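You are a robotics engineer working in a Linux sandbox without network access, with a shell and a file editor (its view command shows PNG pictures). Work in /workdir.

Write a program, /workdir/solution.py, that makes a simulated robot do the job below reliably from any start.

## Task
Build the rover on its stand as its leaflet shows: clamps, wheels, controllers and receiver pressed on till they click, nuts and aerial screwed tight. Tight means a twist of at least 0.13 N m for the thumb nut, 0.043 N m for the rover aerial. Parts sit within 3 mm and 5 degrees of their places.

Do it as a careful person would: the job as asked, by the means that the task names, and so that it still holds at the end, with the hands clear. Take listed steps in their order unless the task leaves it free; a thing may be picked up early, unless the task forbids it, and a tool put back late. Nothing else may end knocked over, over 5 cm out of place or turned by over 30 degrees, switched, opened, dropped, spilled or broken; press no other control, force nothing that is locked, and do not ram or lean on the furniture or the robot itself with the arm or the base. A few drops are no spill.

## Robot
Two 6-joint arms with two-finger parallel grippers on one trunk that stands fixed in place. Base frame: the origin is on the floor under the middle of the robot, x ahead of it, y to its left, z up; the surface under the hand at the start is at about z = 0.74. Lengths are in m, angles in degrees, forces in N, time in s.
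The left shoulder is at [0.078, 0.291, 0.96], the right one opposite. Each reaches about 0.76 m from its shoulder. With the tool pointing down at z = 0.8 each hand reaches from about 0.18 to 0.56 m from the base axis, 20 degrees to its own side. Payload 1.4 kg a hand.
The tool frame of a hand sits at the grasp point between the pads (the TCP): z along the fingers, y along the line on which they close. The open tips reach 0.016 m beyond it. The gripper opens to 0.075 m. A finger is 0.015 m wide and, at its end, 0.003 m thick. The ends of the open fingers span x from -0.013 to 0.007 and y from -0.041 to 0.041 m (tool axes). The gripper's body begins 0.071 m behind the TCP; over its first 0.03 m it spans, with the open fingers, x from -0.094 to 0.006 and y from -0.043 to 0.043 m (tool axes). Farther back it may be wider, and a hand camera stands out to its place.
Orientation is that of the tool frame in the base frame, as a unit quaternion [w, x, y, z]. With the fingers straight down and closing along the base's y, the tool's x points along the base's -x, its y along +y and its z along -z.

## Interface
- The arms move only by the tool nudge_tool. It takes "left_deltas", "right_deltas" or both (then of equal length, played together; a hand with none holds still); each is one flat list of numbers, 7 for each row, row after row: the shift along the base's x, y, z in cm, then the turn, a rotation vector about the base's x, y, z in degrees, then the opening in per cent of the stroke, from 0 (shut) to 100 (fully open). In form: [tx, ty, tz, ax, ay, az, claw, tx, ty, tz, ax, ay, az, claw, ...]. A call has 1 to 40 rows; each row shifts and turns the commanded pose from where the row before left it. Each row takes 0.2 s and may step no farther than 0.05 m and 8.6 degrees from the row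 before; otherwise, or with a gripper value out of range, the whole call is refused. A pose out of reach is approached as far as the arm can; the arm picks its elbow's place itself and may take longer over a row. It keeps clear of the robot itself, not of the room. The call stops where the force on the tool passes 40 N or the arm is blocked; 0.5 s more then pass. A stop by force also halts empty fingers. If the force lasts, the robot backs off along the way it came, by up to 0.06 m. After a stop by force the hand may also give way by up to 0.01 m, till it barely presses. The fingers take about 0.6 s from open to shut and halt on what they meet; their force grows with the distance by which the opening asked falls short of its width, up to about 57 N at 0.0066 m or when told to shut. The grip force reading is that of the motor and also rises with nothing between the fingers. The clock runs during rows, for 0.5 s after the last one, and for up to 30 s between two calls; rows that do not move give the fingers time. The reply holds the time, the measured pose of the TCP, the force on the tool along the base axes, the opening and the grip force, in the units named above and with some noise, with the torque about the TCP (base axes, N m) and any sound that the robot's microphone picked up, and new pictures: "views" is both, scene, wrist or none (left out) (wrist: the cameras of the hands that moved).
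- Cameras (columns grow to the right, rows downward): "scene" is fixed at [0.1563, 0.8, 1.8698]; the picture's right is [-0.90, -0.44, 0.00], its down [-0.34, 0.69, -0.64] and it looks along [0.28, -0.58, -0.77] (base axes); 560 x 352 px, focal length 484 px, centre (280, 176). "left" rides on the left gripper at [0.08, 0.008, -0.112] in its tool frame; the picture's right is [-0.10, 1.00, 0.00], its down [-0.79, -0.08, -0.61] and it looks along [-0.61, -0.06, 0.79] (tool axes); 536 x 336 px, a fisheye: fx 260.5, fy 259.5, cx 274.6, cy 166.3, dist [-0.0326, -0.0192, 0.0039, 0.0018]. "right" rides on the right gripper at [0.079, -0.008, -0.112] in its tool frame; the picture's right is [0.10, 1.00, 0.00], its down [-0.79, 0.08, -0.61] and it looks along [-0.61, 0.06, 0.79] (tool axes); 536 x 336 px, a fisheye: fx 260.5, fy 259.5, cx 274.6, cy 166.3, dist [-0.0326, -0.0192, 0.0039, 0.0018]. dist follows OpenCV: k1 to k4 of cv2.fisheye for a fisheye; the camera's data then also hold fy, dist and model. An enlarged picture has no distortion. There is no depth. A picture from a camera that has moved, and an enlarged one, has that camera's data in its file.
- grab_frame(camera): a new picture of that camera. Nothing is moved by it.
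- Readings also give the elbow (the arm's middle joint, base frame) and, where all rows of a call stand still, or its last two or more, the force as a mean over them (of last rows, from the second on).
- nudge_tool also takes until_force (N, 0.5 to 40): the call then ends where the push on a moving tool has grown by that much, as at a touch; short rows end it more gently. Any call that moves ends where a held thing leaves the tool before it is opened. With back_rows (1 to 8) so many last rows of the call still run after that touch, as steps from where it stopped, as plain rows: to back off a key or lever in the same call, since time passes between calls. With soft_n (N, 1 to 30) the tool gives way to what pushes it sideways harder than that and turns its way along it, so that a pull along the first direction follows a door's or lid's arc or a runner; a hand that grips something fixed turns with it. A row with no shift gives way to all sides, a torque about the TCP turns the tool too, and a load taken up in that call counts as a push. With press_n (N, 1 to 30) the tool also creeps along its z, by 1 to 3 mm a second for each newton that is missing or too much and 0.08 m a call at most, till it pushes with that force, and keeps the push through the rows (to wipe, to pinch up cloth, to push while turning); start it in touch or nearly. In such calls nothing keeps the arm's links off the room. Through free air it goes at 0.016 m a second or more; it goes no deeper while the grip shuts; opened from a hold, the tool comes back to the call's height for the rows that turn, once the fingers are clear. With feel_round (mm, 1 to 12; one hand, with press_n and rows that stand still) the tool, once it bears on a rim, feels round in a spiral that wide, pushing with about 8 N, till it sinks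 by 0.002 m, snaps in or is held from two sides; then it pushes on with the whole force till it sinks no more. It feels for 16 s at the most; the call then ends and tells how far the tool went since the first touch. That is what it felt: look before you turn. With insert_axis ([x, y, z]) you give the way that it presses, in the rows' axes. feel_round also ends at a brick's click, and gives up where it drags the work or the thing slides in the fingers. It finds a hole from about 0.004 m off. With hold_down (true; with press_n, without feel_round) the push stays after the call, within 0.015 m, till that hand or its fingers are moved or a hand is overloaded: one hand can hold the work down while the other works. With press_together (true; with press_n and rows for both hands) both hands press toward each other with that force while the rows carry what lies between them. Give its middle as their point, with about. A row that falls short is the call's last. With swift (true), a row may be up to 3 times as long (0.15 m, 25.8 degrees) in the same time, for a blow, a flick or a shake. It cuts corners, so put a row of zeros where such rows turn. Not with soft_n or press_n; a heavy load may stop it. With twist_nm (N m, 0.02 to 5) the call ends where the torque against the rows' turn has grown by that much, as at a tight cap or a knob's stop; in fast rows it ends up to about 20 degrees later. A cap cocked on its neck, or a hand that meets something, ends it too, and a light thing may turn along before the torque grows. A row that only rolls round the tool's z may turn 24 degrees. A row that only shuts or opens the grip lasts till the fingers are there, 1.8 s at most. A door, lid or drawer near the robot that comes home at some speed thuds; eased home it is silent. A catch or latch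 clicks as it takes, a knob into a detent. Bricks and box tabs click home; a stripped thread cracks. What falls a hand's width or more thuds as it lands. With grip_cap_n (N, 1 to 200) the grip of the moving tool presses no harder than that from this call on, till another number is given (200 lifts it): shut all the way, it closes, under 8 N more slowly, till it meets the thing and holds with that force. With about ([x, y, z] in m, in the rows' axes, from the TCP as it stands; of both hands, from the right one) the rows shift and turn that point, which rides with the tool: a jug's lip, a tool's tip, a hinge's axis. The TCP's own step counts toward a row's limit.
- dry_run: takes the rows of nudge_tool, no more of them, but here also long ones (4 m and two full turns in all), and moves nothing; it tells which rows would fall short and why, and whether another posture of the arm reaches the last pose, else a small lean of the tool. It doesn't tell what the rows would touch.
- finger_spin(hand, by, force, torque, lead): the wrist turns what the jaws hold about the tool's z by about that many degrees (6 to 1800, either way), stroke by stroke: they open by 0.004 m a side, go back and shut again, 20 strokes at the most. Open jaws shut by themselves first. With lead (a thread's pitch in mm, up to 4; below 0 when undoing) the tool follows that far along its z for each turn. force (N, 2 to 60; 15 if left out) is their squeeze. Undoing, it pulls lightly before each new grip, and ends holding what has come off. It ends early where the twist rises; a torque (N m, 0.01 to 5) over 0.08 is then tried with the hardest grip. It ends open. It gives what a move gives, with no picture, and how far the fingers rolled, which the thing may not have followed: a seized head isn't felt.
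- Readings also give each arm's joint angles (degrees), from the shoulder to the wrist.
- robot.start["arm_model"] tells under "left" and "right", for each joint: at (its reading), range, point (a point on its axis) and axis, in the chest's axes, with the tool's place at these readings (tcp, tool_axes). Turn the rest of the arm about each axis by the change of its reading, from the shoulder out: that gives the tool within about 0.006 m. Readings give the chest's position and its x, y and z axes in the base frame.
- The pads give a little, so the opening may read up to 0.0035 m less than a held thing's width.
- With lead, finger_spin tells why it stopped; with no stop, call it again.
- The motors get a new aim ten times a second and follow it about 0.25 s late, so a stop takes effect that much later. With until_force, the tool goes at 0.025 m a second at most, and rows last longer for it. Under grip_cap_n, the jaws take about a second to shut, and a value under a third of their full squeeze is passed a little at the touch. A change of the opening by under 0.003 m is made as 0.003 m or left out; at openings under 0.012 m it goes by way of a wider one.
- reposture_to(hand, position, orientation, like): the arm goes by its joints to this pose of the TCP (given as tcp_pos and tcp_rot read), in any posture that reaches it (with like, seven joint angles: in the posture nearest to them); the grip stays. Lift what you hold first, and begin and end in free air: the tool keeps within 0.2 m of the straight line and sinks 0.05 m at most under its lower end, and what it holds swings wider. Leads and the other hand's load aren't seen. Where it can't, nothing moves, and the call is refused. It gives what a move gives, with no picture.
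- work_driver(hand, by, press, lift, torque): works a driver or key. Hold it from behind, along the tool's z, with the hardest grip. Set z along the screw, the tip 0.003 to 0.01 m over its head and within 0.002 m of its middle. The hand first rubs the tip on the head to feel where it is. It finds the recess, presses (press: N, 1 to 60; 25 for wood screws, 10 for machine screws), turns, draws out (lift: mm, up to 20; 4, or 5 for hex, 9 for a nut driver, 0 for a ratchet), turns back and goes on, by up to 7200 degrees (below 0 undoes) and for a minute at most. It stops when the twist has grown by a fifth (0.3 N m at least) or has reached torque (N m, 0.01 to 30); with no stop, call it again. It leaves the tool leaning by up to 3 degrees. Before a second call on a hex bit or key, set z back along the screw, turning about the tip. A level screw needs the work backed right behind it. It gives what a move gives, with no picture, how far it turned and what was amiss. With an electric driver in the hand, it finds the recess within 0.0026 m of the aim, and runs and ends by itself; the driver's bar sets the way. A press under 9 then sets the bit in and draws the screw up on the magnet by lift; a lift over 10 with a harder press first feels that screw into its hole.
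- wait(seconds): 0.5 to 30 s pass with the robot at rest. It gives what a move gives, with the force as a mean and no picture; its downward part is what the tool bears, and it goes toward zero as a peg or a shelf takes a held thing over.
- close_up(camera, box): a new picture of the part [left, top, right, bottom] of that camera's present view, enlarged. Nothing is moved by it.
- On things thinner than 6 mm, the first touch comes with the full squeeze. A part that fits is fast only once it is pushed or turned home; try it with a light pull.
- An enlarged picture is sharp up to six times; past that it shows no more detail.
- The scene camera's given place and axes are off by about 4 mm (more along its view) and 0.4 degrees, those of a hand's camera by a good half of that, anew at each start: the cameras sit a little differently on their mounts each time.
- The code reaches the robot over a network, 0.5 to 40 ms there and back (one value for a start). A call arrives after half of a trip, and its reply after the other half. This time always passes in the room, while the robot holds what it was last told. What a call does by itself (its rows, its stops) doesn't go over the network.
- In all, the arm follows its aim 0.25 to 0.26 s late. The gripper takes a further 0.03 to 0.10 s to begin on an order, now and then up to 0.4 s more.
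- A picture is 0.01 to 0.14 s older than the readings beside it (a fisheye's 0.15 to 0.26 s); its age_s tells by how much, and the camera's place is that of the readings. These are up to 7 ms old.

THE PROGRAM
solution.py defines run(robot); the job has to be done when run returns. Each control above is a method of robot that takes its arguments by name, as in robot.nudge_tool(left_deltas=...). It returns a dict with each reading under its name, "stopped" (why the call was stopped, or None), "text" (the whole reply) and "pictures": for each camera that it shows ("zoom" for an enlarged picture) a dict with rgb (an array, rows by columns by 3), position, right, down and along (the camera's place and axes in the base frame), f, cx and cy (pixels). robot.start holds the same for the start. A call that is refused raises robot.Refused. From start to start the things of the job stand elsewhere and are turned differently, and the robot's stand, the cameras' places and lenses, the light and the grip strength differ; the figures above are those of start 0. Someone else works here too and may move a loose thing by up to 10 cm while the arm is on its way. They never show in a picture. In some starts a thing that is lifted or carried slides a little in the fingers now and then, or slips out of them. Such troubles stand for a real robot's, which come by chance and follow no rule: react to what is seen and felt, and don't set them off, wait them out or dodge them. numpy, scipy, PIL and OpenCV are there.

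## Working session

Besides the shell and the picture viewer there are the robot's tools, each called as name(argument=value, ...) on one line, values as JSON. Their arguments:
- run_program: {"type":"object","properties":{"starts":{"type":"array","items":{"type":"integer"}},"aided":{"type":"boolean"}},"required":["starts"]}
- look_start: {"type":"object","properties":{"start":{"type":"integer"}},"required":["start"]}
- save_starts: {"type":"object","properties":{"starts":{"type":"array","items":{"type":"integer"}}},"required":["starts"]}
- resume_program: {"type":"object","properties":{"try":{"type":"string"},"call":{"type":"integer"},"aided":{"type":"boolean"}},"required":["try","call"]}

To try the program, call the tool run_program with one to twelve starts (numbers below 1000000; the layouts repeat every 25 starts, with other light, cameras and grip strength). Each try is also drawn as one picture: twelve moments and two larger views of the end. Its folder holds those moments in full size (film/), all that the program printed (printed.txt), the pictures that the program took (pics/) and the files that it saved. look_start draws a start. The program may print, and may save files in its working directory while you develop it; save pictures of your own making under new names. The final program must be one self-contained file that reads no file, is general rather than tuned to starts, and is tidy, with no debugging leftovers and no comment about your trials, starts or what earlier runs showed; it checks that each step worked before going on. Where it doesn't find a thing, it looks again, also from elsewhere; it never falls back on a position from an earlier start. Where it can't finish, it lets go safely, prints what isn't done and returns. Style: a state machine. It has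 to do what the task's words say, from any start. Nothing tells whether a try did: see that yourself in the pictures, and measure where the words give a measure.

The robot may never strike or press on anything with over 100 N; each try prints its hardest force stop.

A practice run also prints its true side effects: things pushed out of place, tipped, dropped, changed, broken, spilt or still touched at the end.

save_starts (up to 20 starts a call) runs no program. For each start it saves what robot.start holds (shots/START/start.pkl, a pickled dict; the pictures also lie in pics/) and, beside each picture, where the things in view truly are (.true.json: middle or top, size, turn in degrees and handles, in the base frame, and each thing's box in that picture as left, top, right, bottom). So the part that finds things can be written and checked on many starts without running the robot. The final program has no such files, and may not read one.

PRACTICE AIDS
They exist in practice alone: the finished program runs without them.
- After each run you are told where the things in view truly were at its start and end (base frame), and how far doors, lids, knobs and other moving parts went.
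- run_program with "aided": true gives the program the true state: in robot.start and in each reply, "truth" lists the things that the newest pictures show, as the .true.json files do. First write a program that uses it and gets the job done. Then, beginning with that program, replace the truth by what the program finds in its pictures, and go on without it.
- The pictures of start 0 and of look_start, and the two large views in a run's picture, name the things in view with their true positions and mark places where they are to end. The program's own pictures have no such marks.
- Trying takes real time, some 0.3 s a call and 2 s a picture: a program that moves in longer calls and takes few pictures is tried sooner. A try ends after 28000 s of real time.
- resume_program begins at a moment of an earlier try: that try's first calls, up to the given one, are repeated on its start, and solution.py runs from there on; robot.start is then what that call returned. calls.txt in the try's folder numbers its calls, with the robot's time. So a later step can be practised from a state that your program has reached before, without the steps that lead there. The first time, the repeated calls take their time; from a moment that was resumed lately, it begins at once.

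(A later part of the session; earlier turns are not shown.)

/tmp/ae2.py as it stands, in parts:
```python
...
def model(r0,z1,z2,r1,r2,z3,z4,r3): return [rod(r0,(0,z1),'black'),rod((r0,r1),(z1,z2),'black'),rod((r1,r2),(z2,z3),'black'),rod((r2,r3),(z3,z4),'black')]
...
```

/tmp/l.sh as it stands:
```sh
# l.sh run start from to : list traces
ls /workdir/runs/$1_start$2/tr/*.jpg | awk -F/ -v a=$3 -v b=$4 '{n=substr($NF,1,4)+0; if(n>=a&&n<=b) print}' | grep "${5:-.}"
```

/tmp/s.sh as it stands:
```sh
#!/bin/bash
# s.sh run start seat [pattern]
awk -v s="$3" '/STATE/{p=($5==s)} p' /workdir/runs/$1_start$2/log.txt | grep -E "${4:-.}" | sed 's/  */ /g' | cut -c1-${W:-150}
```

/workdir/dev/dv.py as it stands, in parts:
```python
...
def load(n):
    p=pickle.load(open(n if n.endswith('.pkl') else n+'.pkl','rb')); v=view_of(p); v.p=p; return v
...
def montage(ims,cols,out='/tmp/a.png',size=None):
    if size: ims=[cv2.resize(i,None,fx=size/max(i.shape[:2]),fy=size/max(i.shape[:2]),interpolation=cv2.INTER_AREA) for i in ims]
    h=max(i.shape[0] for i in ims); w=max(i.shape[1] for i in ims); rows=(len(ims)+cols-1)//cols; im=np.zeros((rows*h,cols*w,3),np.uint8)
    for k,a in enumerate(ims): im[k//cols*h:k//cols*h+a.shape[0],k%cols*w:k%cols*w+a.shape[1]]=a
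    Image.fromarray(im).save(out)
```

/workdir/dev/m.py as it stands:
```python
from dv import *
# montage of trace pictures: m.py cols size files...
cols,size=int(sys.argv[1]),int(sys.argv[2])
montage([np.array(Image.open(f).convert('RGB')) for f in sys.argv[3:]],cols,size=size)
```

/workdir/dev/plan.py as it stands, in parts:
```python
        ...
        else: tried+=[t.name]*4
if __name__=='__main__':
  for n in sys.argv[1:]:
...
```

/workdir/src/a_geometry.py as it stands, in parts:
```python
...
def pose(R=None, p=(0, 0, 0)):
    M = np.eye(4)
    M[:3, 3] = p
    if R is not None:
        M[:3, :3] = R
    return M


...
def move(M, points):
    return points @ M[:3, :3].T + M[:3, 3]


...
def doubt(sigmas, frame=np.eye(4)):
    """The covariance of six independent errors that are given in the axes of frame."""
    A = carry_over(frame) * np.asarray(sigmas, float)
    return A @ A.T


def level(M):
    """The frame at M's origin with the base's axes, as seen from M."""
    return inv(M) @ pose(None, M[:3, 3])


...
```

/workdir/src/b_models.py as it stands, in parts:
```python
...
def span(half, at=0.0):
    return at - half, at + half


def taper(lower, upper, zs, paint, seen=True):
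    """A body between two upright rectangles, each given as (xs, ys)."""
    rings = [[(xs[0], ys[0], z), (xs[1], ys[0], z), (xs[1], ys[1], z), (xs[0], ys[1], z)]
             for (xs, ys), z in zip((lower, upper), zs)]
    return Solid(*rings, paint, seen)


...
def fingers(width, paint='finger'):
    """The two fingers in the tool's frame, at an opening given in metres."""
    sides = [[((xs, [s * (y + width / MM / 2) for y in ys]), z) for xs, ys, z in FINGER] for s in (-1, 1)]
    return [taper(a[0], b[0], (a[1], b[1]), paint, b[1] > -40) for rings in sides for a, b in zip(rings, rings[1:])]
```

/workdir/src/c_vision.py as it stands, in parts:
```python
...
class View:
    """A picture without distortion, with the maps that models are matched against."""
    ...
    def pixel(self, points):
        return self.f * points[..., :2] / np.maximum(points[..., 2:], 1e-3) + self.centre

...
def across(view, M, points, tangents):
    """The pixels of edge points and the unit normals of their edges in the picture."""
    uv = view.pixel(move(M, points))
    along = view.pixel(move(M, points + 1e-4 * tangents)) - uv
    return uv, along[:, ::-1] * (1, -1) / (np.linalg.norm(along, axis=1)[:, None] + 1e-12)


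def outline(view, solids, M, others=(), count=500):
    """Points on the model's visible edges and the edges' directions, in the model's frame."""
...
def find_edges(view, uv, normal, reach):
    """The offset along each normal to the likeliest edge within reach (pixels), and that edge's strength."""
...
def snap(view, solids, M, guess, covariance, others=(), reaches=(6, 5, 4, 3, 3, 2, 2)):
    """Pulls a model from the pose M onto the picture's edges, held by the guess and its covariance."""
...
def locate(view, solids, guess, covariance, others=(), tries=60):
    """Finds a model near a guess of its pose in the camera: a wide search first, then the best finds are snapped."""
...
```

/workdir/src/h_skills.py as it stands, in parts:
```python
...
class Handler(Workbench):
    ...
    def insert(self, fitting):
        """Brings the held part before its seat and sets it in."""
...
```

```bash
cd /workdir; for k in 4 5; do W=120 /tmp/s.sh 025 32 $k | grep -v "see chassis" | awk '/STATE fit/{p=1} p' | cut -d' ' -f1,3- | head -120 > /tmp/o$k; wc -l /tmp/o$k; done; cat /tmp/o4 | head -70
```

```text
94 /tmp/o4
58 /tmp/o5
[197 STATE fit 4 clamp
[199 see clamp found 0.94 sure 0.78 surprise 2.8 moved [ 0.45 -0.23 0.15 1.16 0.5 0.31]
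[199 aim 42.01 [-1.13 3.31 0. ] room 26.3 -0.12
[201 see clamp found 0.87 sure 0.73 surprise 3.4 moved [-0.11 0. 0.14 -1.2 -0.74 0.75]
[201 aim 11.23 [-0.47 0.88 0. ] room 25.9 -0.77
[203 advance 5.0 [1.55 0.28 0. ]
[204 pushed (3,) 4.66 [1.81 0.43 0. ]
[207 advance 5.14 [1.99 0.3 0. ]
[208 pushed (3,) 4.68 [2.2 0.01 0. ]
[213 advance 5.18 [ 1.63 -0.29 0. ]
[214 pushed (3,) 4.76 [1.47 0.1 0. ]
[217 see clamp found 0.92 sure 0.74 surprise 6.6 moved [ 0.15 -0.06 -0.08 -0.15 -2.51 0.1 ]
[217 aim 5.69 [ 2.05 -2.68 0. ] room 25.92 -0.66
[221 advance 5.57 [1.89 0.45 0. ]
[222 pushed (3,) 5.28 [ 2.18 -0.09 0. ]
[226 advance 5.35 [ 2.09 -0.31 0. ]
[227 pushed (3,) 5.34 [ 2.35 -0.83 0. ]
[230 advance 5.95 [0.95 0.21 0. ]
[231 pushed (3,) 5.54 [0.98 0.3 0. ]
[232 advance 5.38 [1.31 0.27 0. ]
[233 pushed (3,) 5.1 [1.4 0.31 0. ]
[236 see clamp found 0.93 sure 0.79 surprise 2.1 moved [-0.06 -0.17 -0.28 -1.07 0.14 0.06]
[236 aim 5.29 [-0.67 0.85 0. ] room 27.18 0.72
[239 advance 5.26 [ 0.94 -0.88 0. ]
[240 advance 4.8 [ 1.63 -0.63 0. ]
[241 pushed (3,) 4.74 [ 2. -1.09 0. ]
[245 advance 4.99 [ 1.62 -0.18 0. ]
[246 pushed (3,) 4.53 [ 1.94 -0.77 0. ]
[247 advance 4.82 [2.03 0.04 0. ]
[248 pushed (3,) 4.65 [ 2.14 -0.36 0. ]
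[251 advance 4.74 [ 1.31 -0.66 0. ]
[252 pushed (3,) 4.93 [ 1.37 -0.01 0. ]
[255 see clamp found 0.95 sure 0.81 surprise 0.9 moved [-0.15 -0.14 -0.87 -0.26 -0.37 0.25]
[255 aim 5.39 [4.57 4.41 0. ] room 27.82 2.05
[260 advance 6.1 [ 0.89 -0.45 0. ]
[261 pushed (3,) 5.84 [ 0.82 -0.25 0. ]
[266 advance 5.56 [1.44 0.16 0. ]
[267 pushed (3,) 5.63 [ 2. -0.34 0. ]
[272 advance 6.2 [1.42 0.1 0. ]
[273 pushed (3,) 6.02 [ 1.36 -0.06 0. ]
[276 see clamp found 0.93 sure 0.79 surprise 0.9 moved [-0.05 0.23 -0.51 -0.29 0.11 -0.24]
[276 aim 6.19 [-1.72 3.27 0. ] room 27.91 2.85
[281 advance 5.95 [ 0.99 -0.74 0. ]
[282 pushed (3,) 5.89 [ 1.26 -0.77 0. ]
[287 advance 5.47 [ 1.29 -0.37 0. ]
[288 pushed (3,) 5.49 [ 1.67 -0.74 0. ]
[293 advance 6.21 [1.37 0.83 0. ]
[294 pushed (3,) 5.91 [1.64 0.49 0. ]
[297 see clamp found 0.91 sure 0.75 surprise 0.9 moved [0.05 0.16 0.62 0.44 0.18 0.04]
[297 aim 6.09 [-2.31 -0.77 0. ] room 27.02 2.92
[302 advance 5.23 [2.01 0.17 0. ]
[303 pushed (3,) 5.29 [ 2.39 -0.32 0. ]
[306 advance 5.56 [1.67 0.58 0. ]
[307 pushed (3,) 5.21 [1.77 0.66 0. ]
[312 advance 5.98 [ 1.52 -0.04 0. ]
[313 pushed (3,) 5.55 [ 1.51 -0.38 0. ]
[316 see clamp found 0.92 sure 0.74 surprise 0.3 moved [ 0.02 -0.09 0.09 0.33 0.29 -0.09]
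[316 aim 5.87 [-0.76 -4.49 0. ] room 27.09 2.79
[316 TROUBLE the clamp does not go into its seat
[316 STATE recover 4 clamp
[320 see clamp found 0.81 sure 0.71 surprise 10.9 moved [ 5.36 1.08 0.05 1.27 -1.68 -1.58]
[325 STATE plan 4 clamp
[325 ROUTE right 8.4 1.5 [ 343.39 -391.69 757.37]
[325 STATE inspect 4 clamp
[327 see clamp found 0.97 sure 0.95 surprise 13.9 moved [ 0.12 -1.39 0.09 -0.29 -1.11 -1.01]
[327 see clamp found 0.74 sure 0.68 surprise 11.8 moved [-0.34 -3.32 -0.42 0.36 0.04 -0.74]
[327 STATE plan 4 clamp
[327 ROUTE right 8.4 1.98 [ 343.1 -392.8 746.84]
[327 STATE take 4 clamp
[330 see clamp found 0.78 sure 0.66 surprise 20.3 moved [-0.46 1.54 0.17 -0.78 0.92 1.61]
```

```bash
cd /workdir; W=150 /tmp/s.sh 025 32 4 | grep -v "see chassis" | awk '/STATE fit/{exit} {print}' | cut -d' ' -f1,3- ; tail -24 /tmp/o4; echo; cat /tmp/o5 | tail -42; python dev/m.py 4 400 $(/tmp/l.sh 025 32 185 236 clamp | tail -6) $(/tmp/l.sh 025 32 340 420 clamp| tail -6)
```

```text
[186 STATE plan 4 clamp
[186 ROUTE right 8.4 1.55 [ 341.31 -395.59 746.94]
[186 STATE inspect 4 clamp
[188 see clamp found 0.95 sure 0.92 surprise 5.6 moved [ 0.03 -0.09 0.23 1.26 4.62 0.25]
[188 STATE plan 4 clamp
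[188 ROUTE right 8.4 1.0 [ 342.58 -390.97 748.1 ]
[188 STATE take 4 clamp
[191 see clamp found 0.66 sure 0.63 surprise 1.7 moved [-0.3 0.02 -0.12 1.71 0.67 0.39]
[194 grip 8.2 for 8.4 [ 0.17 0.22 0.13 -0.48 -0.39 -0.13]
[197 see clamp found 0.83 sure 0.72 surprise 2.6 moved [-1.1 -0.2 0.29 0.33 0.9 1.64]
[334 grip 8.2 for 8.4 [ 0.03 0.09 0.12 -0.01 0.61 0.76]
[337 see clamp found 0.87 sure 0.69 surprise 6.6 moved [-0.39 1.56 0.02 0.01 -1.01 -0.13]
[337 STATE fit 4 clamp
[339 see clamp found 0.96 sure 0.88 surprise 4.7 moved [-0.08 1.37 0.41 -0.01 -0.58 0.23]
[339 aim 36.67 [-0.19 2.33 0. ] room 23.87 2.55
[341 see clamp found 0.9 sure 0.82 surprise 13.0 moved [-0.05 -2.4 0.01 0.73 0.05 -0.19]
[341 aim 12.42 [1.5 0.84 0. ] room 24.66 3.42
[344 advance 3.97 [ 0.84 -0.06 0. ]
[345 advance -0.47 [0.96 0.01 0. ]
[348 see clamp found 0.92 sure 0.85 surprise 1.5 moved [-0.23 -0.42 -0.95 -0.07 0.5 0.43]
[348 aim -0.45 [1.56 0.48 0. ] room 25.87 1.81
[351 STATE check 4 clamp
[352 see clamp found 0.71 sure 0.7 surprise 7.0 moved [ 0.4 -2.08 -1.25 0.09 0.16 -2.34]
[352 MISFIT clamp [0.08 0.16 1.42] 2.12 0.7
[352 STATE fasten 4 clamp
[360 press [ 0. 0. -12.] 0.0 [-0.11 0.1 -0.14 0.58 0.13 1.91] [2.9 1.1 5.3]
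[361 press [ 0. 0. -18.] 0.0 [-0.05 0.52 -0.05 1.32 0.81 1.74] [-4.7 -0.5 4.4]
[362 TEXT heard: snap
[362 press [ 0.58 -0.16 -24. ] 0.0 [0.02 0.43 0. 1.3 0.97 0.37] [-2. 0.4 4.5]
[365 STATE check 4 clamp
[366 see clamp found 0.94 sure 0.92 surprise 6.0 moved [ 0.15 0.5 -2.35 -0.13 0.21 0.65]
[366 MISFIT clamp [-0.13 0.2 0.65] 0.53 0.92
[366 STATE accept 4 clamp
[366 STATE choose 4 clamp

[429 STATE check 5 clamp
[430 see clamp found 0.39 sure 0.29 surprise 8.0 moved [ 1.13 -1.6 -0.43 -0.06 -0.22 6.77]
[430 see clamp found 0.87 sure 0.66 surprise 57.8 moved [ 2.99 22.14 -2.02 -0.79 -1.39 -1.51]
[430 MISFIT clamp [ 2.77 -0.81 7.51] 33.07 0.66
[430 STATE fasten 5 clamp
[436 press [ 0. 0. -12.] 0.0 [ 0.07 -0.21 -0.1 0.75 1.08 11.55] [5.1 1.8 8.6]
[437 press [ 0. 0. -18.] 0.0 [ 0.09 -0.33 0.09 1.09 1.1 11.3 ] [-2. -0.3 7.6]
[438 press [ 0. 0. -24.] 0.0 [ 0.03 -0.11 -0.05 1.39 1.81 10.99] [-3. -1. 9.1]
[439 press [ 0. 0. -28.] 0.0 [ 0.17 -0.42 -0.06 1.47 2.06 10.92] [1.4 0.9 9.2]
[440 press [ 0. 0. -32.] 0.0 [ 0.09 -0.2 -0.17 1.78 2.12 10.86] [-5.4 -0.6 7.1]
[443 STATE check 5 clamp
[444 see clamp found 0.64 sure 0.54 surprise 50.5 moved [ 0.34 3.5 -2.87 3.13 -0.48 4.59]
[444 see clamp found 0.71 sure 0.6 surprise 12.5 moved [ 3.01 1.67 -1.81 4.37 -0.04 2.34]
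[444 see clamp found 0.7 sure 0.6 surprise 1.5 moved [-1.32 0.56 -3.55 5.66 0.28 -0.39]
[444 MISFIT clamp [ 3.12 -0.48 4.6 ] 3.52 0.54
[444 STATE fasten 5 clamp
[453 press [ 0. 0. -12.] 0.0 [ 0.13 -0.2 0.16 2.14 0.87 10.53] [0.6 0.3 8.1]
[454 press [ 0. 0. -18.] 0.0 [ 0.19 -0.35 0.18 2.22 1.07 10.62] [3.5 0.1 9. ]
[455 press [ 0. 0. -24.] 0.0 [ 0.06 -0.05 0.14 2.31 1.17 10.56] [-1.8 -1.3 8.2]
[456 press [ 0. 0. -28.] 0.0 [-0.13 -0.21 0.24 2.44 1.22 10.48] [-0.5 -0.6 9. ]
[457 press [ 0. 0. -32.] 0.0 [ 0.05 -0.41 0.12 2.44 1.63 10.63] [2.3 0.3 8.7]
[460 STATE check 5 clamp
[461 see clamp found 0.33 sure 0.24 surprise 23.9 moved [ 1.45 1.35 -0.66 2.05 0.66 6.37]
[461 see clamp found 0.8 sure 0.61 surprise 22.4 moved [-0.07 8.71 -3.67 4.21 0.16 0.67]
[461 MISFIT clamp [4.21 0.18 0.67] 8.71 0.61
[461 STATE fasten 5 clamp
[470 press [ 0. 0. -12.] 0.0 [ -0.27 2.87 -0.18 -11.3 -0.57 -8.46] [7.6 1.5 0.4]
[473 STATE check 5 clamp
[474 see clamp found 0.61 sure 0.35 surprise 37.4 moved [ 0.33 -3.02 0.52 -3.15 -0.03 1.91]
[474 see clamp found 0.77 sure 0.72 surprise 74.4 moved [-3.05 -2.21 -5.3 3.16 -6.13 16.38]
[474 MISFIT clamp [ 3.17 -6.12 16.39] 3.76 0.72
[474 STATE fasten 5 clamp
[481 press [ 0. 0. -12.] 0.0 [ 0.34 0.36 0.19 0.3 1.27 11.45] [ 1.1 -0.2 9.4]
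[482 press [ 0. 0. -18.] 0.0 [ 0.36 0.2 0.14 0.39 1.26 11.42] [-2.8 -1.5 7.7]
[483 press [ 0. 0. -24.] 0.0 [ 0.51 0.23 0.29 0.01 1.59 10.84] [-3.9 -1.6 9. ]
[484 press [ 0. 0. -28.] 0.0 [0.2 0.76 0.11 0.04 0.93 9.55] [2.3 0.2 9.1]
[485 press [ 0. 0. -32.] 0.0 [ 0.52 0.79 -0.12 -0.27 1.05 9.4 ] [-3.2 -2.6 7.3]
[488 STATE check 5 clamp
[489 see clamp found 0.87 sure 0.86 surprise 1.6 moved [ 0.28 0.83 -0.72 0.01 0.16 1.85]
[489 MISFIT clamp [0.01 0.16 1.85] 0.88 0.86
[489 STATE accept 5 clamp
[489 STATE choose 5 clamp
```

View /tmp/a.png

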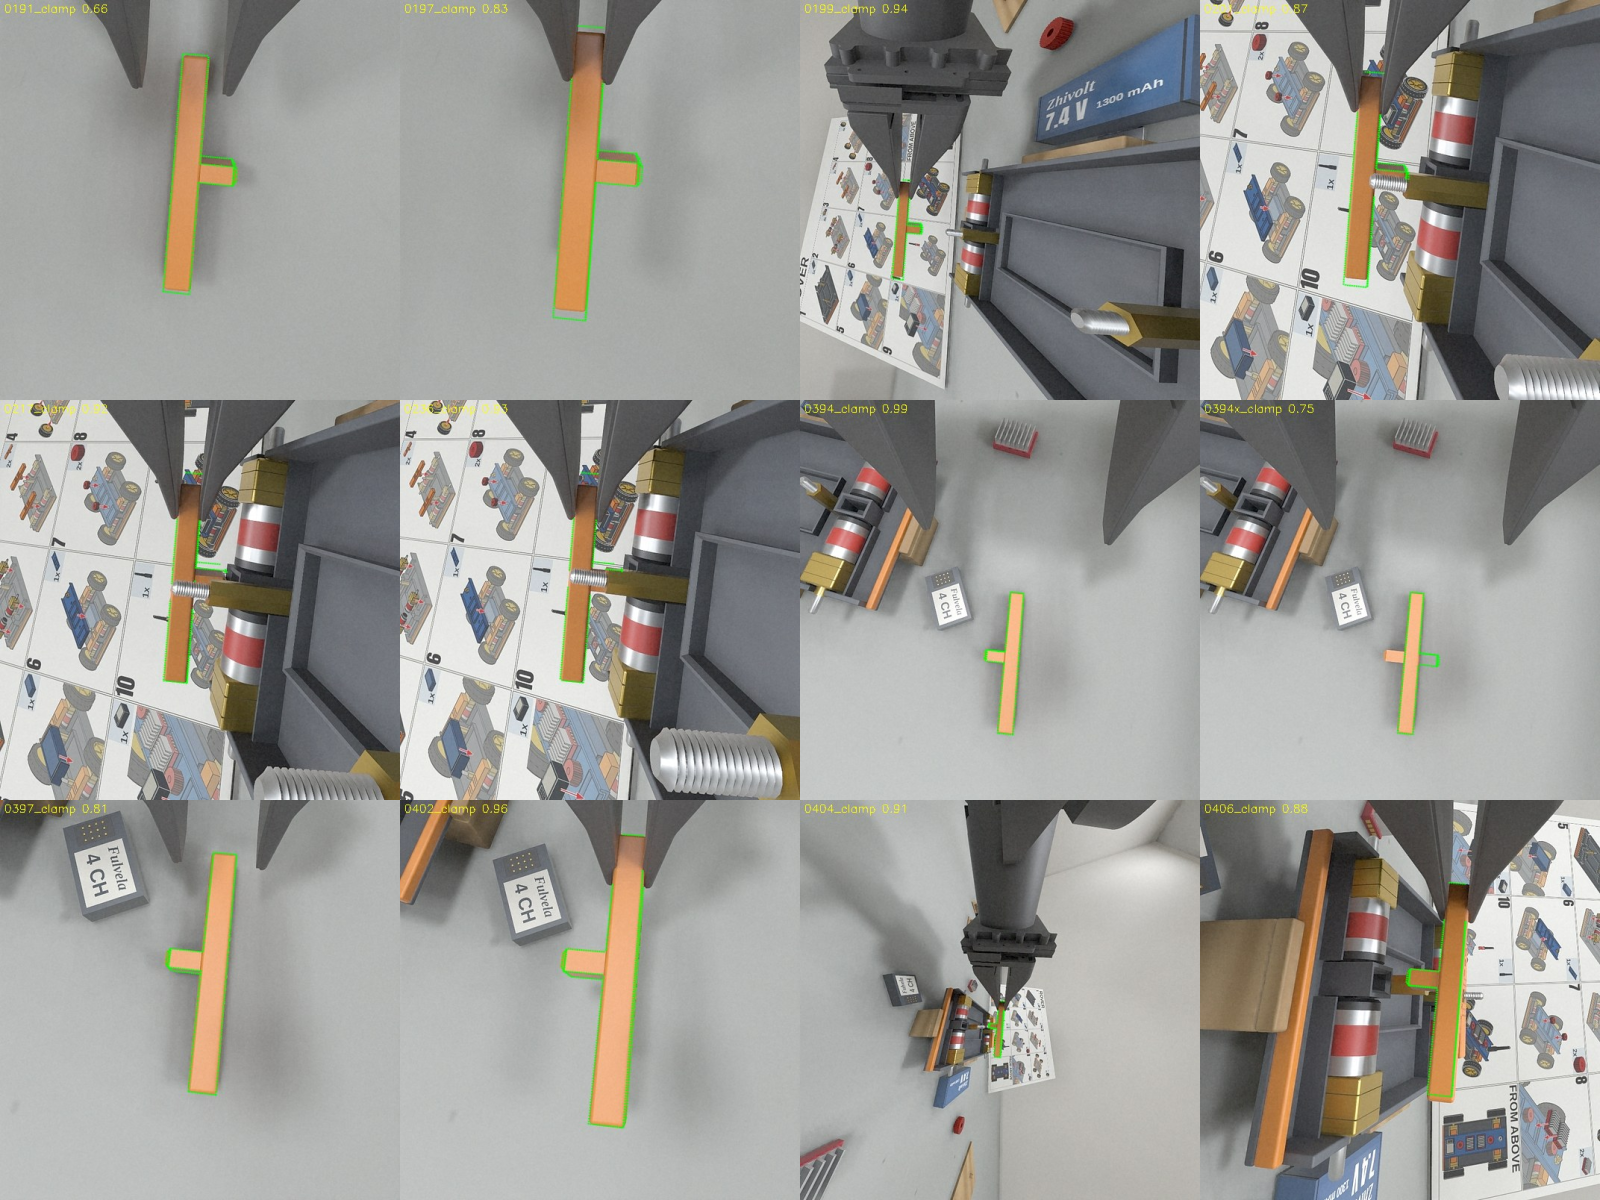

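```bash
cd /workdir; cat > /tmp/z.py <<'E'
import sys,re; sys.path.insert(0,'/workdir/dev')
from harness import *
from i_machine import *
builtins.say=lambda *a:None
rows=[]
for d in sorted(glob.glob('/workdir/runs/025_start*')):
    state=None; seen=set(); out=[]
    for line in open(d+'/log.txt'):
        m=re.match(r'\[(\d+) \d+s\] (.*)',line)
        if not m: continue
        n,t=int(m[1]),m[2].split()
        if t[0]=='STATE': state=t[1]; grip=False
        if t[0]=='ROUTE': hand=t[1]
        if t[0]=='grip': grip=True
        if t[0]=='see' and state=='take' and not grip and t[1] in('clamp','motor','battery','deck','wheel','controller','receiver','nut') and (n,t[1]) not in seen:
            seen.add((n,t[1])); p=pickle.load(open(f'{d}/tr/{n:04d}_{t[1]}.pkl','rb')); v=View(p['rgb'],p['f'],p['centre'],p['pose'])
            W=v.pose@p['fit']; z0=TABLE+(KINDS[t[1]].rests[0][2,3] if t[1]!='wheel' or W[2,3]<0.7695 else 0.0323)
            G=p['fit']; o=[(fingers(round(p['width'],4)),p['tool'])]
            f=locate(v,MODELS[t[1]],G,doubt([1.5,1.5,2,4,4,4],level(W)),o,40)
            M=v.pose@f.pose; R=(M@inv(KINDS[t[1]].rests[0]))[:3,2]
            C=np.linalg.inv(f.information+1e-3*np.eye(6)); sz=np.sqrt(M[2,:3]@C[3:,3:]@M[2,:3])
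            print(d[-2:],hand[0],f'{t[1]:10s}',np.round(M[:2,3]/MM),'found',t[3],round(f.found,2),'z was',round((W[2,3]-z0)/MM,1),'now',round((M[2,3]-z0)/MM,1),'sd',round(sz,1),'tilt',np.round(np.degrees(R[:2]),1))
E
python /tmp/z.py > /tmp/z.txt; sort -k1,1 -k2,2 -s /tmp/z.txt | awk '$1==26||$1==32||$1==33||$1==25||$1==30' | sed 's/  */ /g'; python - <<'E'
import re,numpy as np,collections
D=collections.defaultdict(list)
for l in open('/tmp/z.txt'):
    t=l.replace('[',' ').replace(']',' ').split(); D[t[2]].append((float(t[t.index('was')+1]),float(t[t.index('now')+1]),float(t[t.index('found')+1]),float(t[t.index('found')+2])))
for k,v in D.items(): v=np.array(v); print(k,len(v),v.mean(0).round(2),v.std(0).round(2))
E
```

```text
25 l controller [629. 81.] found 0.87 0.86 z was 0.8 now 0.8 sd 0.3 tilt [-0.3 -0.3]
25 l receiver [644. 319.] found 1.0 1.0 z was 3.4 now 3.6 sd 0.2 tilt [-0.3 -0.6]
25 l receiver [482. 149.] found 0.89 0.89 z was 1.1 now 1.1 sd 0.1 tilt [0.3 0.1]
25 r battery [332. 139.] found 0.98 0.98 z was 2.4 now 2.4 sd 0.1 tilt [ 0.5 -0.5]
25 r deck [ 727. -523.] found 0.65 0.63 z was 3.0 now 2.9 sd 0.1 tilt [-0. 0.8]
25 r deck [360. -9.] found 0.74 0.74 z was 0.2 now 0.2 sd 0.1 tilt [ 0.3 -0.5]
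25 r nut [473. 170.] found 0.87 0.88 z was 2.2 now 2.1 sd 0.2 tilt [-0.1 -0.6]
25 r nut [ 348. -373.] found 0.88 0.84 z was 0.5 now -0.0 sd 0.4 tilt [0.5 0.5]
25 r controller [439. -91.] found 0.9 0.91 z was -0.1 now -0.1 sd 0.2 tilt [-0. -0.1]
25 r controller [ 696. -293.] found 0.89 0.9 z was 1.8 now 2.0 sd 0.1 tilt [ 2. -1.5]
26 l motor [582. 159.] found 0.87 0.79 z was -0.1 now -0.1 sd 0.4 tilt [ 0.1 -0.3]
26 l motor [559. 142.] found 0.83 0.82 z was -0.3 now -0.2 sd 0.2 tilt [ 0.2 -0.2]
26 l clamp [611. 143.] found 0.66 0.68 z was -0.0 now 0.1 sd 0.4 tilt [ 0. -1.3]
26 l wheel [540. 233.] found 0.75 0.75 z was -0.4 now -1.3 sd 0.2 tilt [-0.9 -0.5]
26 l wheel [537. 284.] found 0.84 0.84 z was -0.2 now -0.2 sd 0.2 tilt [ 0.8 -0.1]
26 r motor [ 689. -215.] found 0.04 0.16 z was 0.0 now 14.5 sd 2.2 tilt [-0. -1.9]
26 r motor [465. 63.] found 0.87 0.91 z was 0.3 now 0.3 sd 0.2 tilt [1.6 0.8]
26 r motor [ 528. -206.] found 0.85 0.84 z was -0.5 now -0.6 sd 0.3 tilt [-0.6 -0.1]
26 r motor [ 730. -148.] found 0.87 0.84 z was 1.6 now 2.0 sd 0.2 tilt [ 0.7 -0.3]
26 r motor [ 731. -144.] found 0.89 0.9 z was 1.5 now 1.7 sd 0.2 tilt [0.3 0.2]
26 r clamp [ 433. -209.] found 0.79 0.9 z was -1.1 now -2.4 sd 0.4 tilt [ 0.2 -0.4]
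26 r wheel [ 535. -375.] found 0.8 0.8 z was 0.0 now 0.0 sd 0.2 tilt [-0.4 0.3]
26 r wheel [ 526. -323.] found 0.8 0.83 z was -0.0 now 0.1 sd 0.3 tilt [0.2 0.3]
30 l receiver [581. -4.] found 1.0 1.0 z was 0.9 now 0.9 sd 0.1 tilt [-0.3 -0.4]
30 r battery [392. -90.] found 0.94 0.88 z was 0.6 now 1.1 sd 0.2 tilt [-0.1 1.1]
30 r deck [ 431. -685.] found 0.76 0.75 z was 3.4 now 3.7 sd 0.2 tilt [-0.3 1.1]
30 r deck [320. -94.] found 0.69 0.7 z was -0.7 now -0.7 sd 0.1 tilt [0.6 0.1]
30 r nut [ 454. -356.] found 0.87 0.87 z was 0.8 now 1.1 sd 0.4 tilt [0.5 0.9]
30 r nut [577. -72.] found 0.88 0.86 z was 0.4 now 0.8 sd 0.3 tilt [1.3 0.2]
30 r controller [ 518. -325.] found 0.96 0.98 z was 0.6 now 0.6 sd 0.3 tilt [-1.1 0.1]
30 r controller [ 447. -521.] found 0.97 0.96 z was 2.0 now 2.4 sd 0.3 tilt [0.3 1.4]
30 r receiver [398. -56.] found 1.0 1.0 z was 1.1 now 1.1 sd 0.2 tilt [ 0.3 -0.6]
32 l clamp [667. 215.] found 0.17 0.41 z was 1.2 now 10.7 sd 0.6 tilt [ 3.3 -1.9]
32 l clamp [702. 188.] found 0.75 0.73 z was 1.9 now 2.2 sd 0.2 tilt [ 0.6 -0.3]
32 l wheel [467. 135.] found 0.82 0.83 z was 0.9 now 1.1 sd 0.3 tilt [ 1.2 -0.5]
32 r motor [301. -21.] found 0.84 0.85 z was -0.1 now -0.2 sd 0.3 tilt [-0.4 -0.1]
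32 r motor [ 447. -355.] found 0.86 0.86 z was -1.6 now -1.9 sd 0.3 tilt [-0.8 0.2]
32 r motor [419. -5.] found 0.86 0.86 z was -0.5 now -0.8 sd 0.3 tilt [ 0.4 -0.2]
32 r motor [ 284. -303.] found 0.87 0.85 z was -0.7 now -0.8 sd 0.3 tilt [ 0.7 -0.4]
32 r clamp [ 344. -391.] found 0.66 0.78 z was 0.4 now -1.5 sd 0.5 tilt [-0.6 0.3]
32 r clamp [ 342. -392.] found 0.78 0.82 z was 1.6 now 1.7 sd 0.4 tilt [2.4 0.7]
32 r clamp [ 321. -119.] found 0.81 0.9 z was -1.1 now -4.6 sd 0.4 tilt [-0.1 3.4]
32 r wheel [472. 84.] found 0.9 0.88 z was 2.2 now 2.2 sd 0.2 tilt [ 0.6 -0.1]
32 r wheel [ 489. -499.] found 0.9 0.9 z was 2.7 now 2.8 sd 0.2 tilt [0.3 0.1]
32 r wheel [ 509. -546.] found 0.85 0.85 z was 2.8 now 2.8 sd 0.2 tilt [1.5 0.6]
33 l clamp [399. -75.] found 0.86 0.81 z was -0.9 now -1.1 sd 0.3 tilt [-0.8 0.5]
33 l wheel [559. 146.] found 0.85 0.83 z was -0.1 now -0.1 sd 0.2 tilt [ 1.4 -0.3]
33 r motor [ 525. -315.] found 0.8 0.82 z was -0.3 now -0.3 sd 0.2 tilt [0.6 0.6]
33 r motor [ 577. -279.] found 0.85 0.83 z was 0.9 now 1.3 sd 0.3 tilt [2.8 0.8]
33 r motor [517. 15.] found 0.88 0.88 z was 0.2 now 0.2 sd 0.2 tilt [-0. -0.2]
33 r motor [668. 16.] found 0.85 0.86 z was 0.4 now 0.7 sd 0.3 tilt [1.2 0.1]
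33 r motor [ 478. -276.] found 0.88 0.88 z was -0.3 now 0.1 sd 0.4 tilt [ 0.6 -0.1]
33 r clamp [ 410. -134.] found 0.7 0.77 z was -0.2 now 0.3 sd 0.5 tilt [ 1. -0.1]
33 r clamp [ 427. -311.] found 0.76 0.83 z was 0.4 now 1.2 sd 0.6 tilt [2.1 1.2]
33 r wheel [ 552. -402.] found 0.78 0.79 z was 1.6 now 1.3 sd 0.3 tilt [0.5 0.1]
33 r wheel [321. 80.] found 0.7 0.76 z was 1.2 now 2.0 sd 0.2 tilt [-0.1 -0.2]
33 r wheel [ 556. -453.] found 0.77 0.78 z was 4.6 now 4.6 sd 0.2 tilt [-0.7 0. ]
battery 7 [1.26 1.39 0.96 0.96] [1.89 2.08 0.02 0.04]
deck 8 [2.25 2.34 0.72 0.71] [1.88 1.9  0.04 0.04]
nut 13 [1.05 0.89 0.81 0.81] [0.79 1.45 0.18 0.2 ]
controller 13 [0.92 1.07 0.91 0.92] [0.74 0.9  0.04 0.04]
receiver 10 [1.61 1.66 0.98 0.99] [0.88 1.   0.04 0.03]
motor 32 [0.02 0.54 0.84 0.83] [0.65 2.64 0.15 0.13]
clamp 17 [-0.05 -0.05  0.74  0.8 ] [1.06 3.37 0.16 0.12]
wheel 27 [1.05 1.06 0.82 0.82] [1.2  1.24 0.05 0.04]
```

```bash
cd /workdir; python - <<'E'
import json,glob
S={}
for f in sorted(glob.glob('shots/*/pics/*scene*.true.json')):
    d=json.load(open(f))
    for t in (d if isinstance(d,list) else d.get('things',d)):
        S.setdefault(t.get('name'),set()).add(str(t.get('size')))
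for k,v in S.items(): print(k,list(v)[:6])
E
grep clamp /tmp/z.txt | sed 's/  */ /g' | cut -c1-80 | awk '$1>26&&$1!=32&&$1!=33'; cat > /tmp/cl.py <<'E'
import sys,re; sys.path.insert(0,'/workdir/dev')
from dv import *
ims=[]
for f in sys.argv[1:]:
    p=pickle.load(open(f,'rb')); v=View(p['rgb'],p['f'],p['centre'],p['pose'])
    M=p['fit']; eye=inv(M)[:3,3]; y=7.85*np.sign(eye[1]); s=16
    zz,xx=np.meshgrid(np.arange(14,-17,-1/s),np.arange(-44,44,1/s),indexing='ij')
    P=np.stack([xx,0*xx+y,zz],-1)*MM
    uv=v.pixel(move(M,P.reshape(-1,3))).reshape(zz.shape+(2,)).astype(np.float32)
    im=cv2.remap(v.rgb,uv,None,cv2.INTER_CUBIC)
    for x in (-37.9,37.9,-3,3): cv2.line(im,(int((x+44)*s),0),(int((x+44)*s),im.shape[0]),(0,255,0),1)
    for z in (8.4,0,-12): cv2.line(im,(0,int((14-z)*s)),(im.shape[1],int((14-z)*s)),(0,255,0),1)
    ims.append(im)
montage(ims,1)
E
python /tmp/cl.py runs/025_start32/tr/{0188,0191,0197}_clamp.pkl
```

```text
gear motor ['[0.02, 0.02, 0.057]']
rover battery ['[0.035, 0.07, 0.019]']
rover deck ['[0.052, 0.176, 0.015]']
rover wheel ['[0.055, 0.055, 0.02]']
motor clamp ['[0.076, 0.016, 0.021]']
thumb nut ['[0.02, 0.02, 0.013]']
motor controller ['[0.031, 0.022, 0.017]']
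27 l clamp [324. 213.] found 0.88 0.88 z was -1.7 now -2.2 sd 0.3 tilt [-0. -1.]
27 r clamp [ 540. -224.] found 0.74 0.75 z was -0.1 now 0.4 sd 0.3 tilt [ 1.3 -0
29 r clamp [ 309. -201.] found 0.86 0.94 z was -1.0 now -1.5 sd 0.3 tilt [ 2. -0
29 l clamp [711. 428.] found 0.76 0.77 z was 1.6 now 2.8 sd 0.2 tilt [ 0.8 -0.9]
29 l clamp [440. 164.] found 0.82 0.79 z was -1.0 now -0.1 sd 0.4 tilt [ 0.1 -1.
34 l clamp [429. 217.] found 0.85 0.85 z was -0.7 now -3.4 sd 0.6 tilt [-1.3 -0.
34 r clamp [ 442. -302.] found 0.75 0.91 z was -0.2 now -3.5 sd 0.4 tilt [-2.1 1
```

View /tmp/a.png

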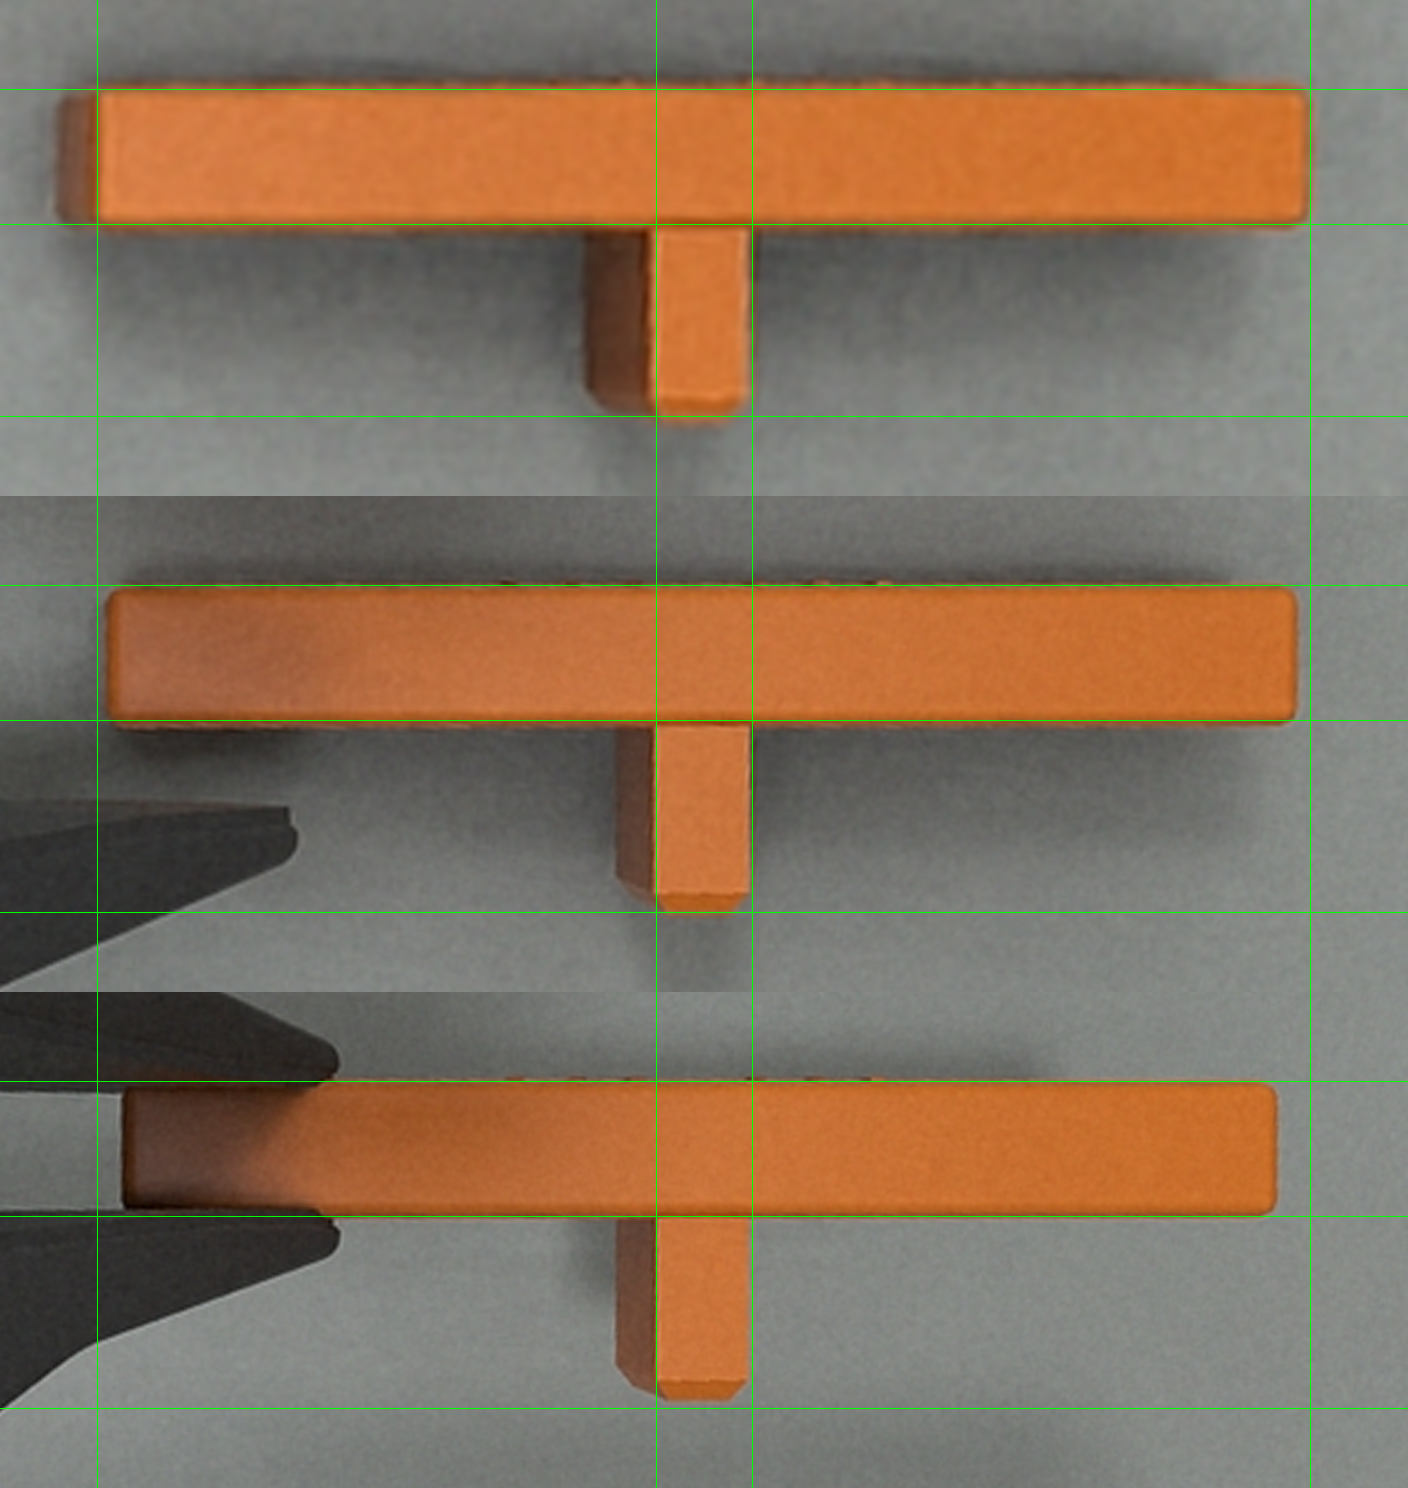

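```bash
cd /workdir; cat > dev/refit.py <<'E'
import sys,re; sys.path.insert(0,'/workdir/dev')
from dv import *
def views(name,runs='025',most=26,least=0.6):
    out=[]
    for d in sorted(glob.glob(f'/workdir/runs/{runs}_start*')):
        state=None; seen=set()
        for line in open(d+'/log.txt'):
            m=re.match(r'\[(\d+) \d+s\] (.*)',line)
            if not m: continue
            n,t=int(m[1]),m[2].split()
            if t[0]=='STATE': state=t[1]
            if t[0]=='see' and t[1]==name and n not in seen:
                seen.add(n)
                if state in('take','inspect','stage') and float(t[3])>least and float(t[5])>0.5: out.append(f'{d}/tr/{n:04d}_{name}.pkl')
    out=[out[int(i)] for i in np.linspace(0,len(out)-1,min(most,len(out)))]
    V=[]
    for f in out:
        p=pickle.load(open(f,'rb')); V.append([View(p['rgb'],p['f'],p['centre'],p['pose']),p['fit'],[(fingers(round(p['width'],4)),p['tool'])]])
    return V
def score(V,solids,keep=False,wide=False):
    S=[]
    for e in V:
        v,M,o=e; C=doubt([1.5,1.5,1.5,3,3,3])
        f=locate(v,solids,M,C,o,25) if wide else snap(v,solids,M,M,C,o,(4,3,3,2,2))
        pts,tan=outline(v,solids,f.pose,o); uv,n=across(v,f.pose,pts,tan); off,st=find_edges(v,uv,n,3)
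        S.append((np.mean(np.exp(-(off/0.9)**2)*np.minimum(st/0.5,1)),f.found))
        if keep: e[1]=f.pose
    return np.mean(S,0)
def tune(name,model,P,free,passes=2):
    V=views(name); P=dict(P); best=score(V,model(**P),True,True); print(name,len(V),'start',best,flush=True)
    for step in (0.3,0.15,0.1)[:passes+1]:
        for k in free:
            for sign in (1,-1):
                moved=False
                while True:
                    Q=dict(P); Q[k]=round(P[k]+sign*step,3); s=score(V,model(**Q))
                    if s[0]>best[0]+0.001: P,best,moved=Q,s,True
                    else: break
                if moved: break
        best=score(V,model(**P),True,True); print(best,P,flush=True)
M={
'clamp':(lambda w,t,pw,pd,pl,c:[box(span(38),span(w),(0,t),'orange'),box(span(pw),span(pd),(c-pl,0),'orange'),taper((span(pw-c),span(pd-c)),(span(pw),span(pd)),(-pl,c-pl),'orange')],dict(w=7.9,t=9,pw=3,pd=7.2,pl=12,c=1.1)),
'nut':(lambda z0,z1,h:[rod(9.85,(z0,z1),'red'),rod(h,(1,z1+.02),'hole')],dict(z0=.5,z1=12.5,h=2.85),['z1','h']),
'controller':(lambda w,h,a,b,c,d,p,t:[box(span(15.45),span(w),(0,h),'red'),box(span(a),span(b),(h,c),'steel'),*[box(span(t,p*k),span(b),(c,d),'steel') for k in np.arange(-3.5,4)]],dict(w=10.7,h=7.1,a=13.45,b=9.8,c=8.7,d=16.4,p=3.71,t=.47)),
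'receiver':(lambda w,h,a,b,c:[box(span(16.9),span(w),(0,h),'dark'),box((a,b),span(c),(h,h+.02),'white')],dict(w=10.9,h=13.7,a=-14.95,b=6,c=9)),
'wheel':(lambda w,r,h,a,b,c:[rod(27.5,span(w),'black',sides=48),rod(r,span(h),'yellow',sides=36),*[rod((a,b),(s*w,s*c),'black',sides=48) for s in(-1,1)]],dict(w=7.9,r=18.9,h=10.05,a=27,b=25.1,c=10)),
'battery':(lambda w,h:[box(span(34.9),span(w),(0,h),'blue')],dict(w=17.4,h=18.7)),
'motor':(lambda r,a,b,c,d,e,f,g,k,s:[rod((r-1,r),(-28.5,-27.5),'black'),rod(r,(-27.5,a),'black'),rod(r,(a,b),'steel'),rod(r,(b,c),'red'),rod(r,(c,d),'steel'),box(span(g),span(g),(d,e),'brass'),rod(k,(e,f),'brass'),rod(s,(f,27),'steel'),rod((s,s-1),(27,28.5),'steel')],dict(r=10,a=-24.7,b=-19.6,c=-9.7,d=-3.6,e=12.6,f=18,g=9.85,k=3.5,s=2.5)),
'aerial':(lambda r0,z1,z2,r1,r2,z3,r3:[rod(r0,(0,z1),'black'),rod((r0,r1),(z1,z2),'black'),rod((r1,r2),(z2,z3),'black'),rod((r2,r3),(z3,80),'black')],dict(r0=6.3,z1=28.3,z2=34,r1=4.4,r2=3.65,z3=78.3,r3=2.2)),
}
if __name__=='__main__':
    for n in sys.argv[1:]: tune(n,M[n][0],M[n][1],M[n][2] if len(M[n])>2 else list(M[n][1]))
E
(OMP_NUM_THREADS=1 python dev/refit.py clamp nut receiver battery aerial > /tmp/r1.txt 2>&1 &) ; OMP_NUM_THREADS=1 timeout 560 python dev/refit.py motor wheel controller > /tmp/r2.txt 2>&1; cat /tmp/r1.txt /tmp/r2.txt
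```

```text
clamp 26 start [0.74 0.89]
[0.74 0.89] {'w': 8.2, 't': 9, 'pw': 3, 'pd': 7.2, 'pl': 12, 'c': 1.1}
[0.76 0.89] {'w': 8.35, 't': 8.85, 'pw': 3.15, 'pd': 7.2, 'pl': 12, 'c': 1.25}
[0.77 0.9 ] {'w': 8.25, 't': 8.85, 'pw': 3.05, 'pd': 7.1, 'pl': 12, 'c': 1.25}
nut 26 start [0.65 0.84]
[0.65 0.84] {'z0': 0.5, 'z1': 12.5, 'h': 2.85}
[0.66 0.85] {'z0': 0.5, 'z1': 12.5, 'h': 2.7}
[0.66 0.85] {'z0': 0.5, 'z1': 12.6, 'h': 2.8}
receiver 26 start [0.87 0.95]
[0.87 0.95] {'w': 10.9, 'h': 13.7, 'a': -14.95, 'b': 6, 'c': 9}
[0.87 0.95] {'w': 10.9, 'h': 13.55, 'a': -14.95, 'b': 6, 'c': 9}
[0.88 0.95] {'w': 10.9, 'h': 13.55, 'a': -14.95, 'b': 6, 'c': 9}
battery 26 start [0.89 0.95]
[0.89 0.95] {'w': 17.4, 'h': 18.7}
[0.89 0.95] {'w': 17.4, 'h': 18.7}
[0.89 0.95] {'w': 17.4, 'h': 18.7}
aerial 26 start [0.76 0.84]
[0.77 0.85] {'r0': 6.3, 'z1': 28.6, 'z2': 34.3, 'r1': 4.4, 'r2': 3.65, 'z3': 78.3, 'r3': 2.2}
[0.84 0.9 ] {'r0': 6.3, 'z1': 28.75, 'z2': 34.15, 'r1': 4.25, 'r2': 3.5, 'z3': 77.7, 'r3': 2.35}
[0.84 0.9 ] {'r0': 6.3, 'z1': 28.75, 'z2': 34.25, 'r1': 4.25, 'r2': 3.5, 'z3': 77.6, 'r3': 2.35}
motor 26 start [0.73 0.85]
[0.73 0.85] {'r': 10, 'a': -24.7, 'b': -19.6, 'c': -9.7, 'd': -3.6, 'e': 12.6, 'f': 18, 'g': 9.85, 'k': 3.5, 's': 2.5}
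[0.73 0.86] {'r': 10, 'a': -24.7, 'b': -19.6, 'c': -9.7, 'd': -3.6, 'e': 12.75, 'f': 18, 'g': 9.7, 'k': 3.5, 's': 2.5}
[0.74 0.86] {'r': 10, 'a': -24.7, 'b': -19.6, 'c': -9.7, 'd': -3.6, 'e': 12.85, 'f': 18.1, 'g': 9.7, 'k': 3.5, 's': 2.5}
wheel 26 start [0.58 0.77]
[0.64 0.81] {'w': 7.9, 'r': 19.2, 'h': 10.05, 'a': 26.1, 'b': 25.1, 'c': 9.7}
[0.69 0.83] {'w': 7.9, 'r': 19.35, 'h': 9.9, 'a': 26.1, 'b': 25.55, 'c': 9.7}
[0.74 0.86] {'w': 7.9, 'r': 19.45, 'h': 9.8, 'a': 26.6, 'b': 25.65, 'c': 9.8}
controller 26 start [0.64 0.87]
[0.65 0.88] {'w': 10.7, 'h': 7.4, 'a': 13.45, 'b': 9.8, 'c': 8.7, 'd': 16.1, 'p': 3.71, 't': 0.47}
[0.66 0.88] {'w': 10.85, 'h': 7.4, 'a': 13.45, 'b': 9.8, 'c': 8.7, 'd': 16.1, 'p': 3.71, 't': 0.47}
[0.66 0.87] {'w': 10.75, 'h': 7.4, 'a': 13.45, 'b': 9.8, 'c': 8.7, 'd': 16.1, 'p': 3.71, 't': 0.47}
```

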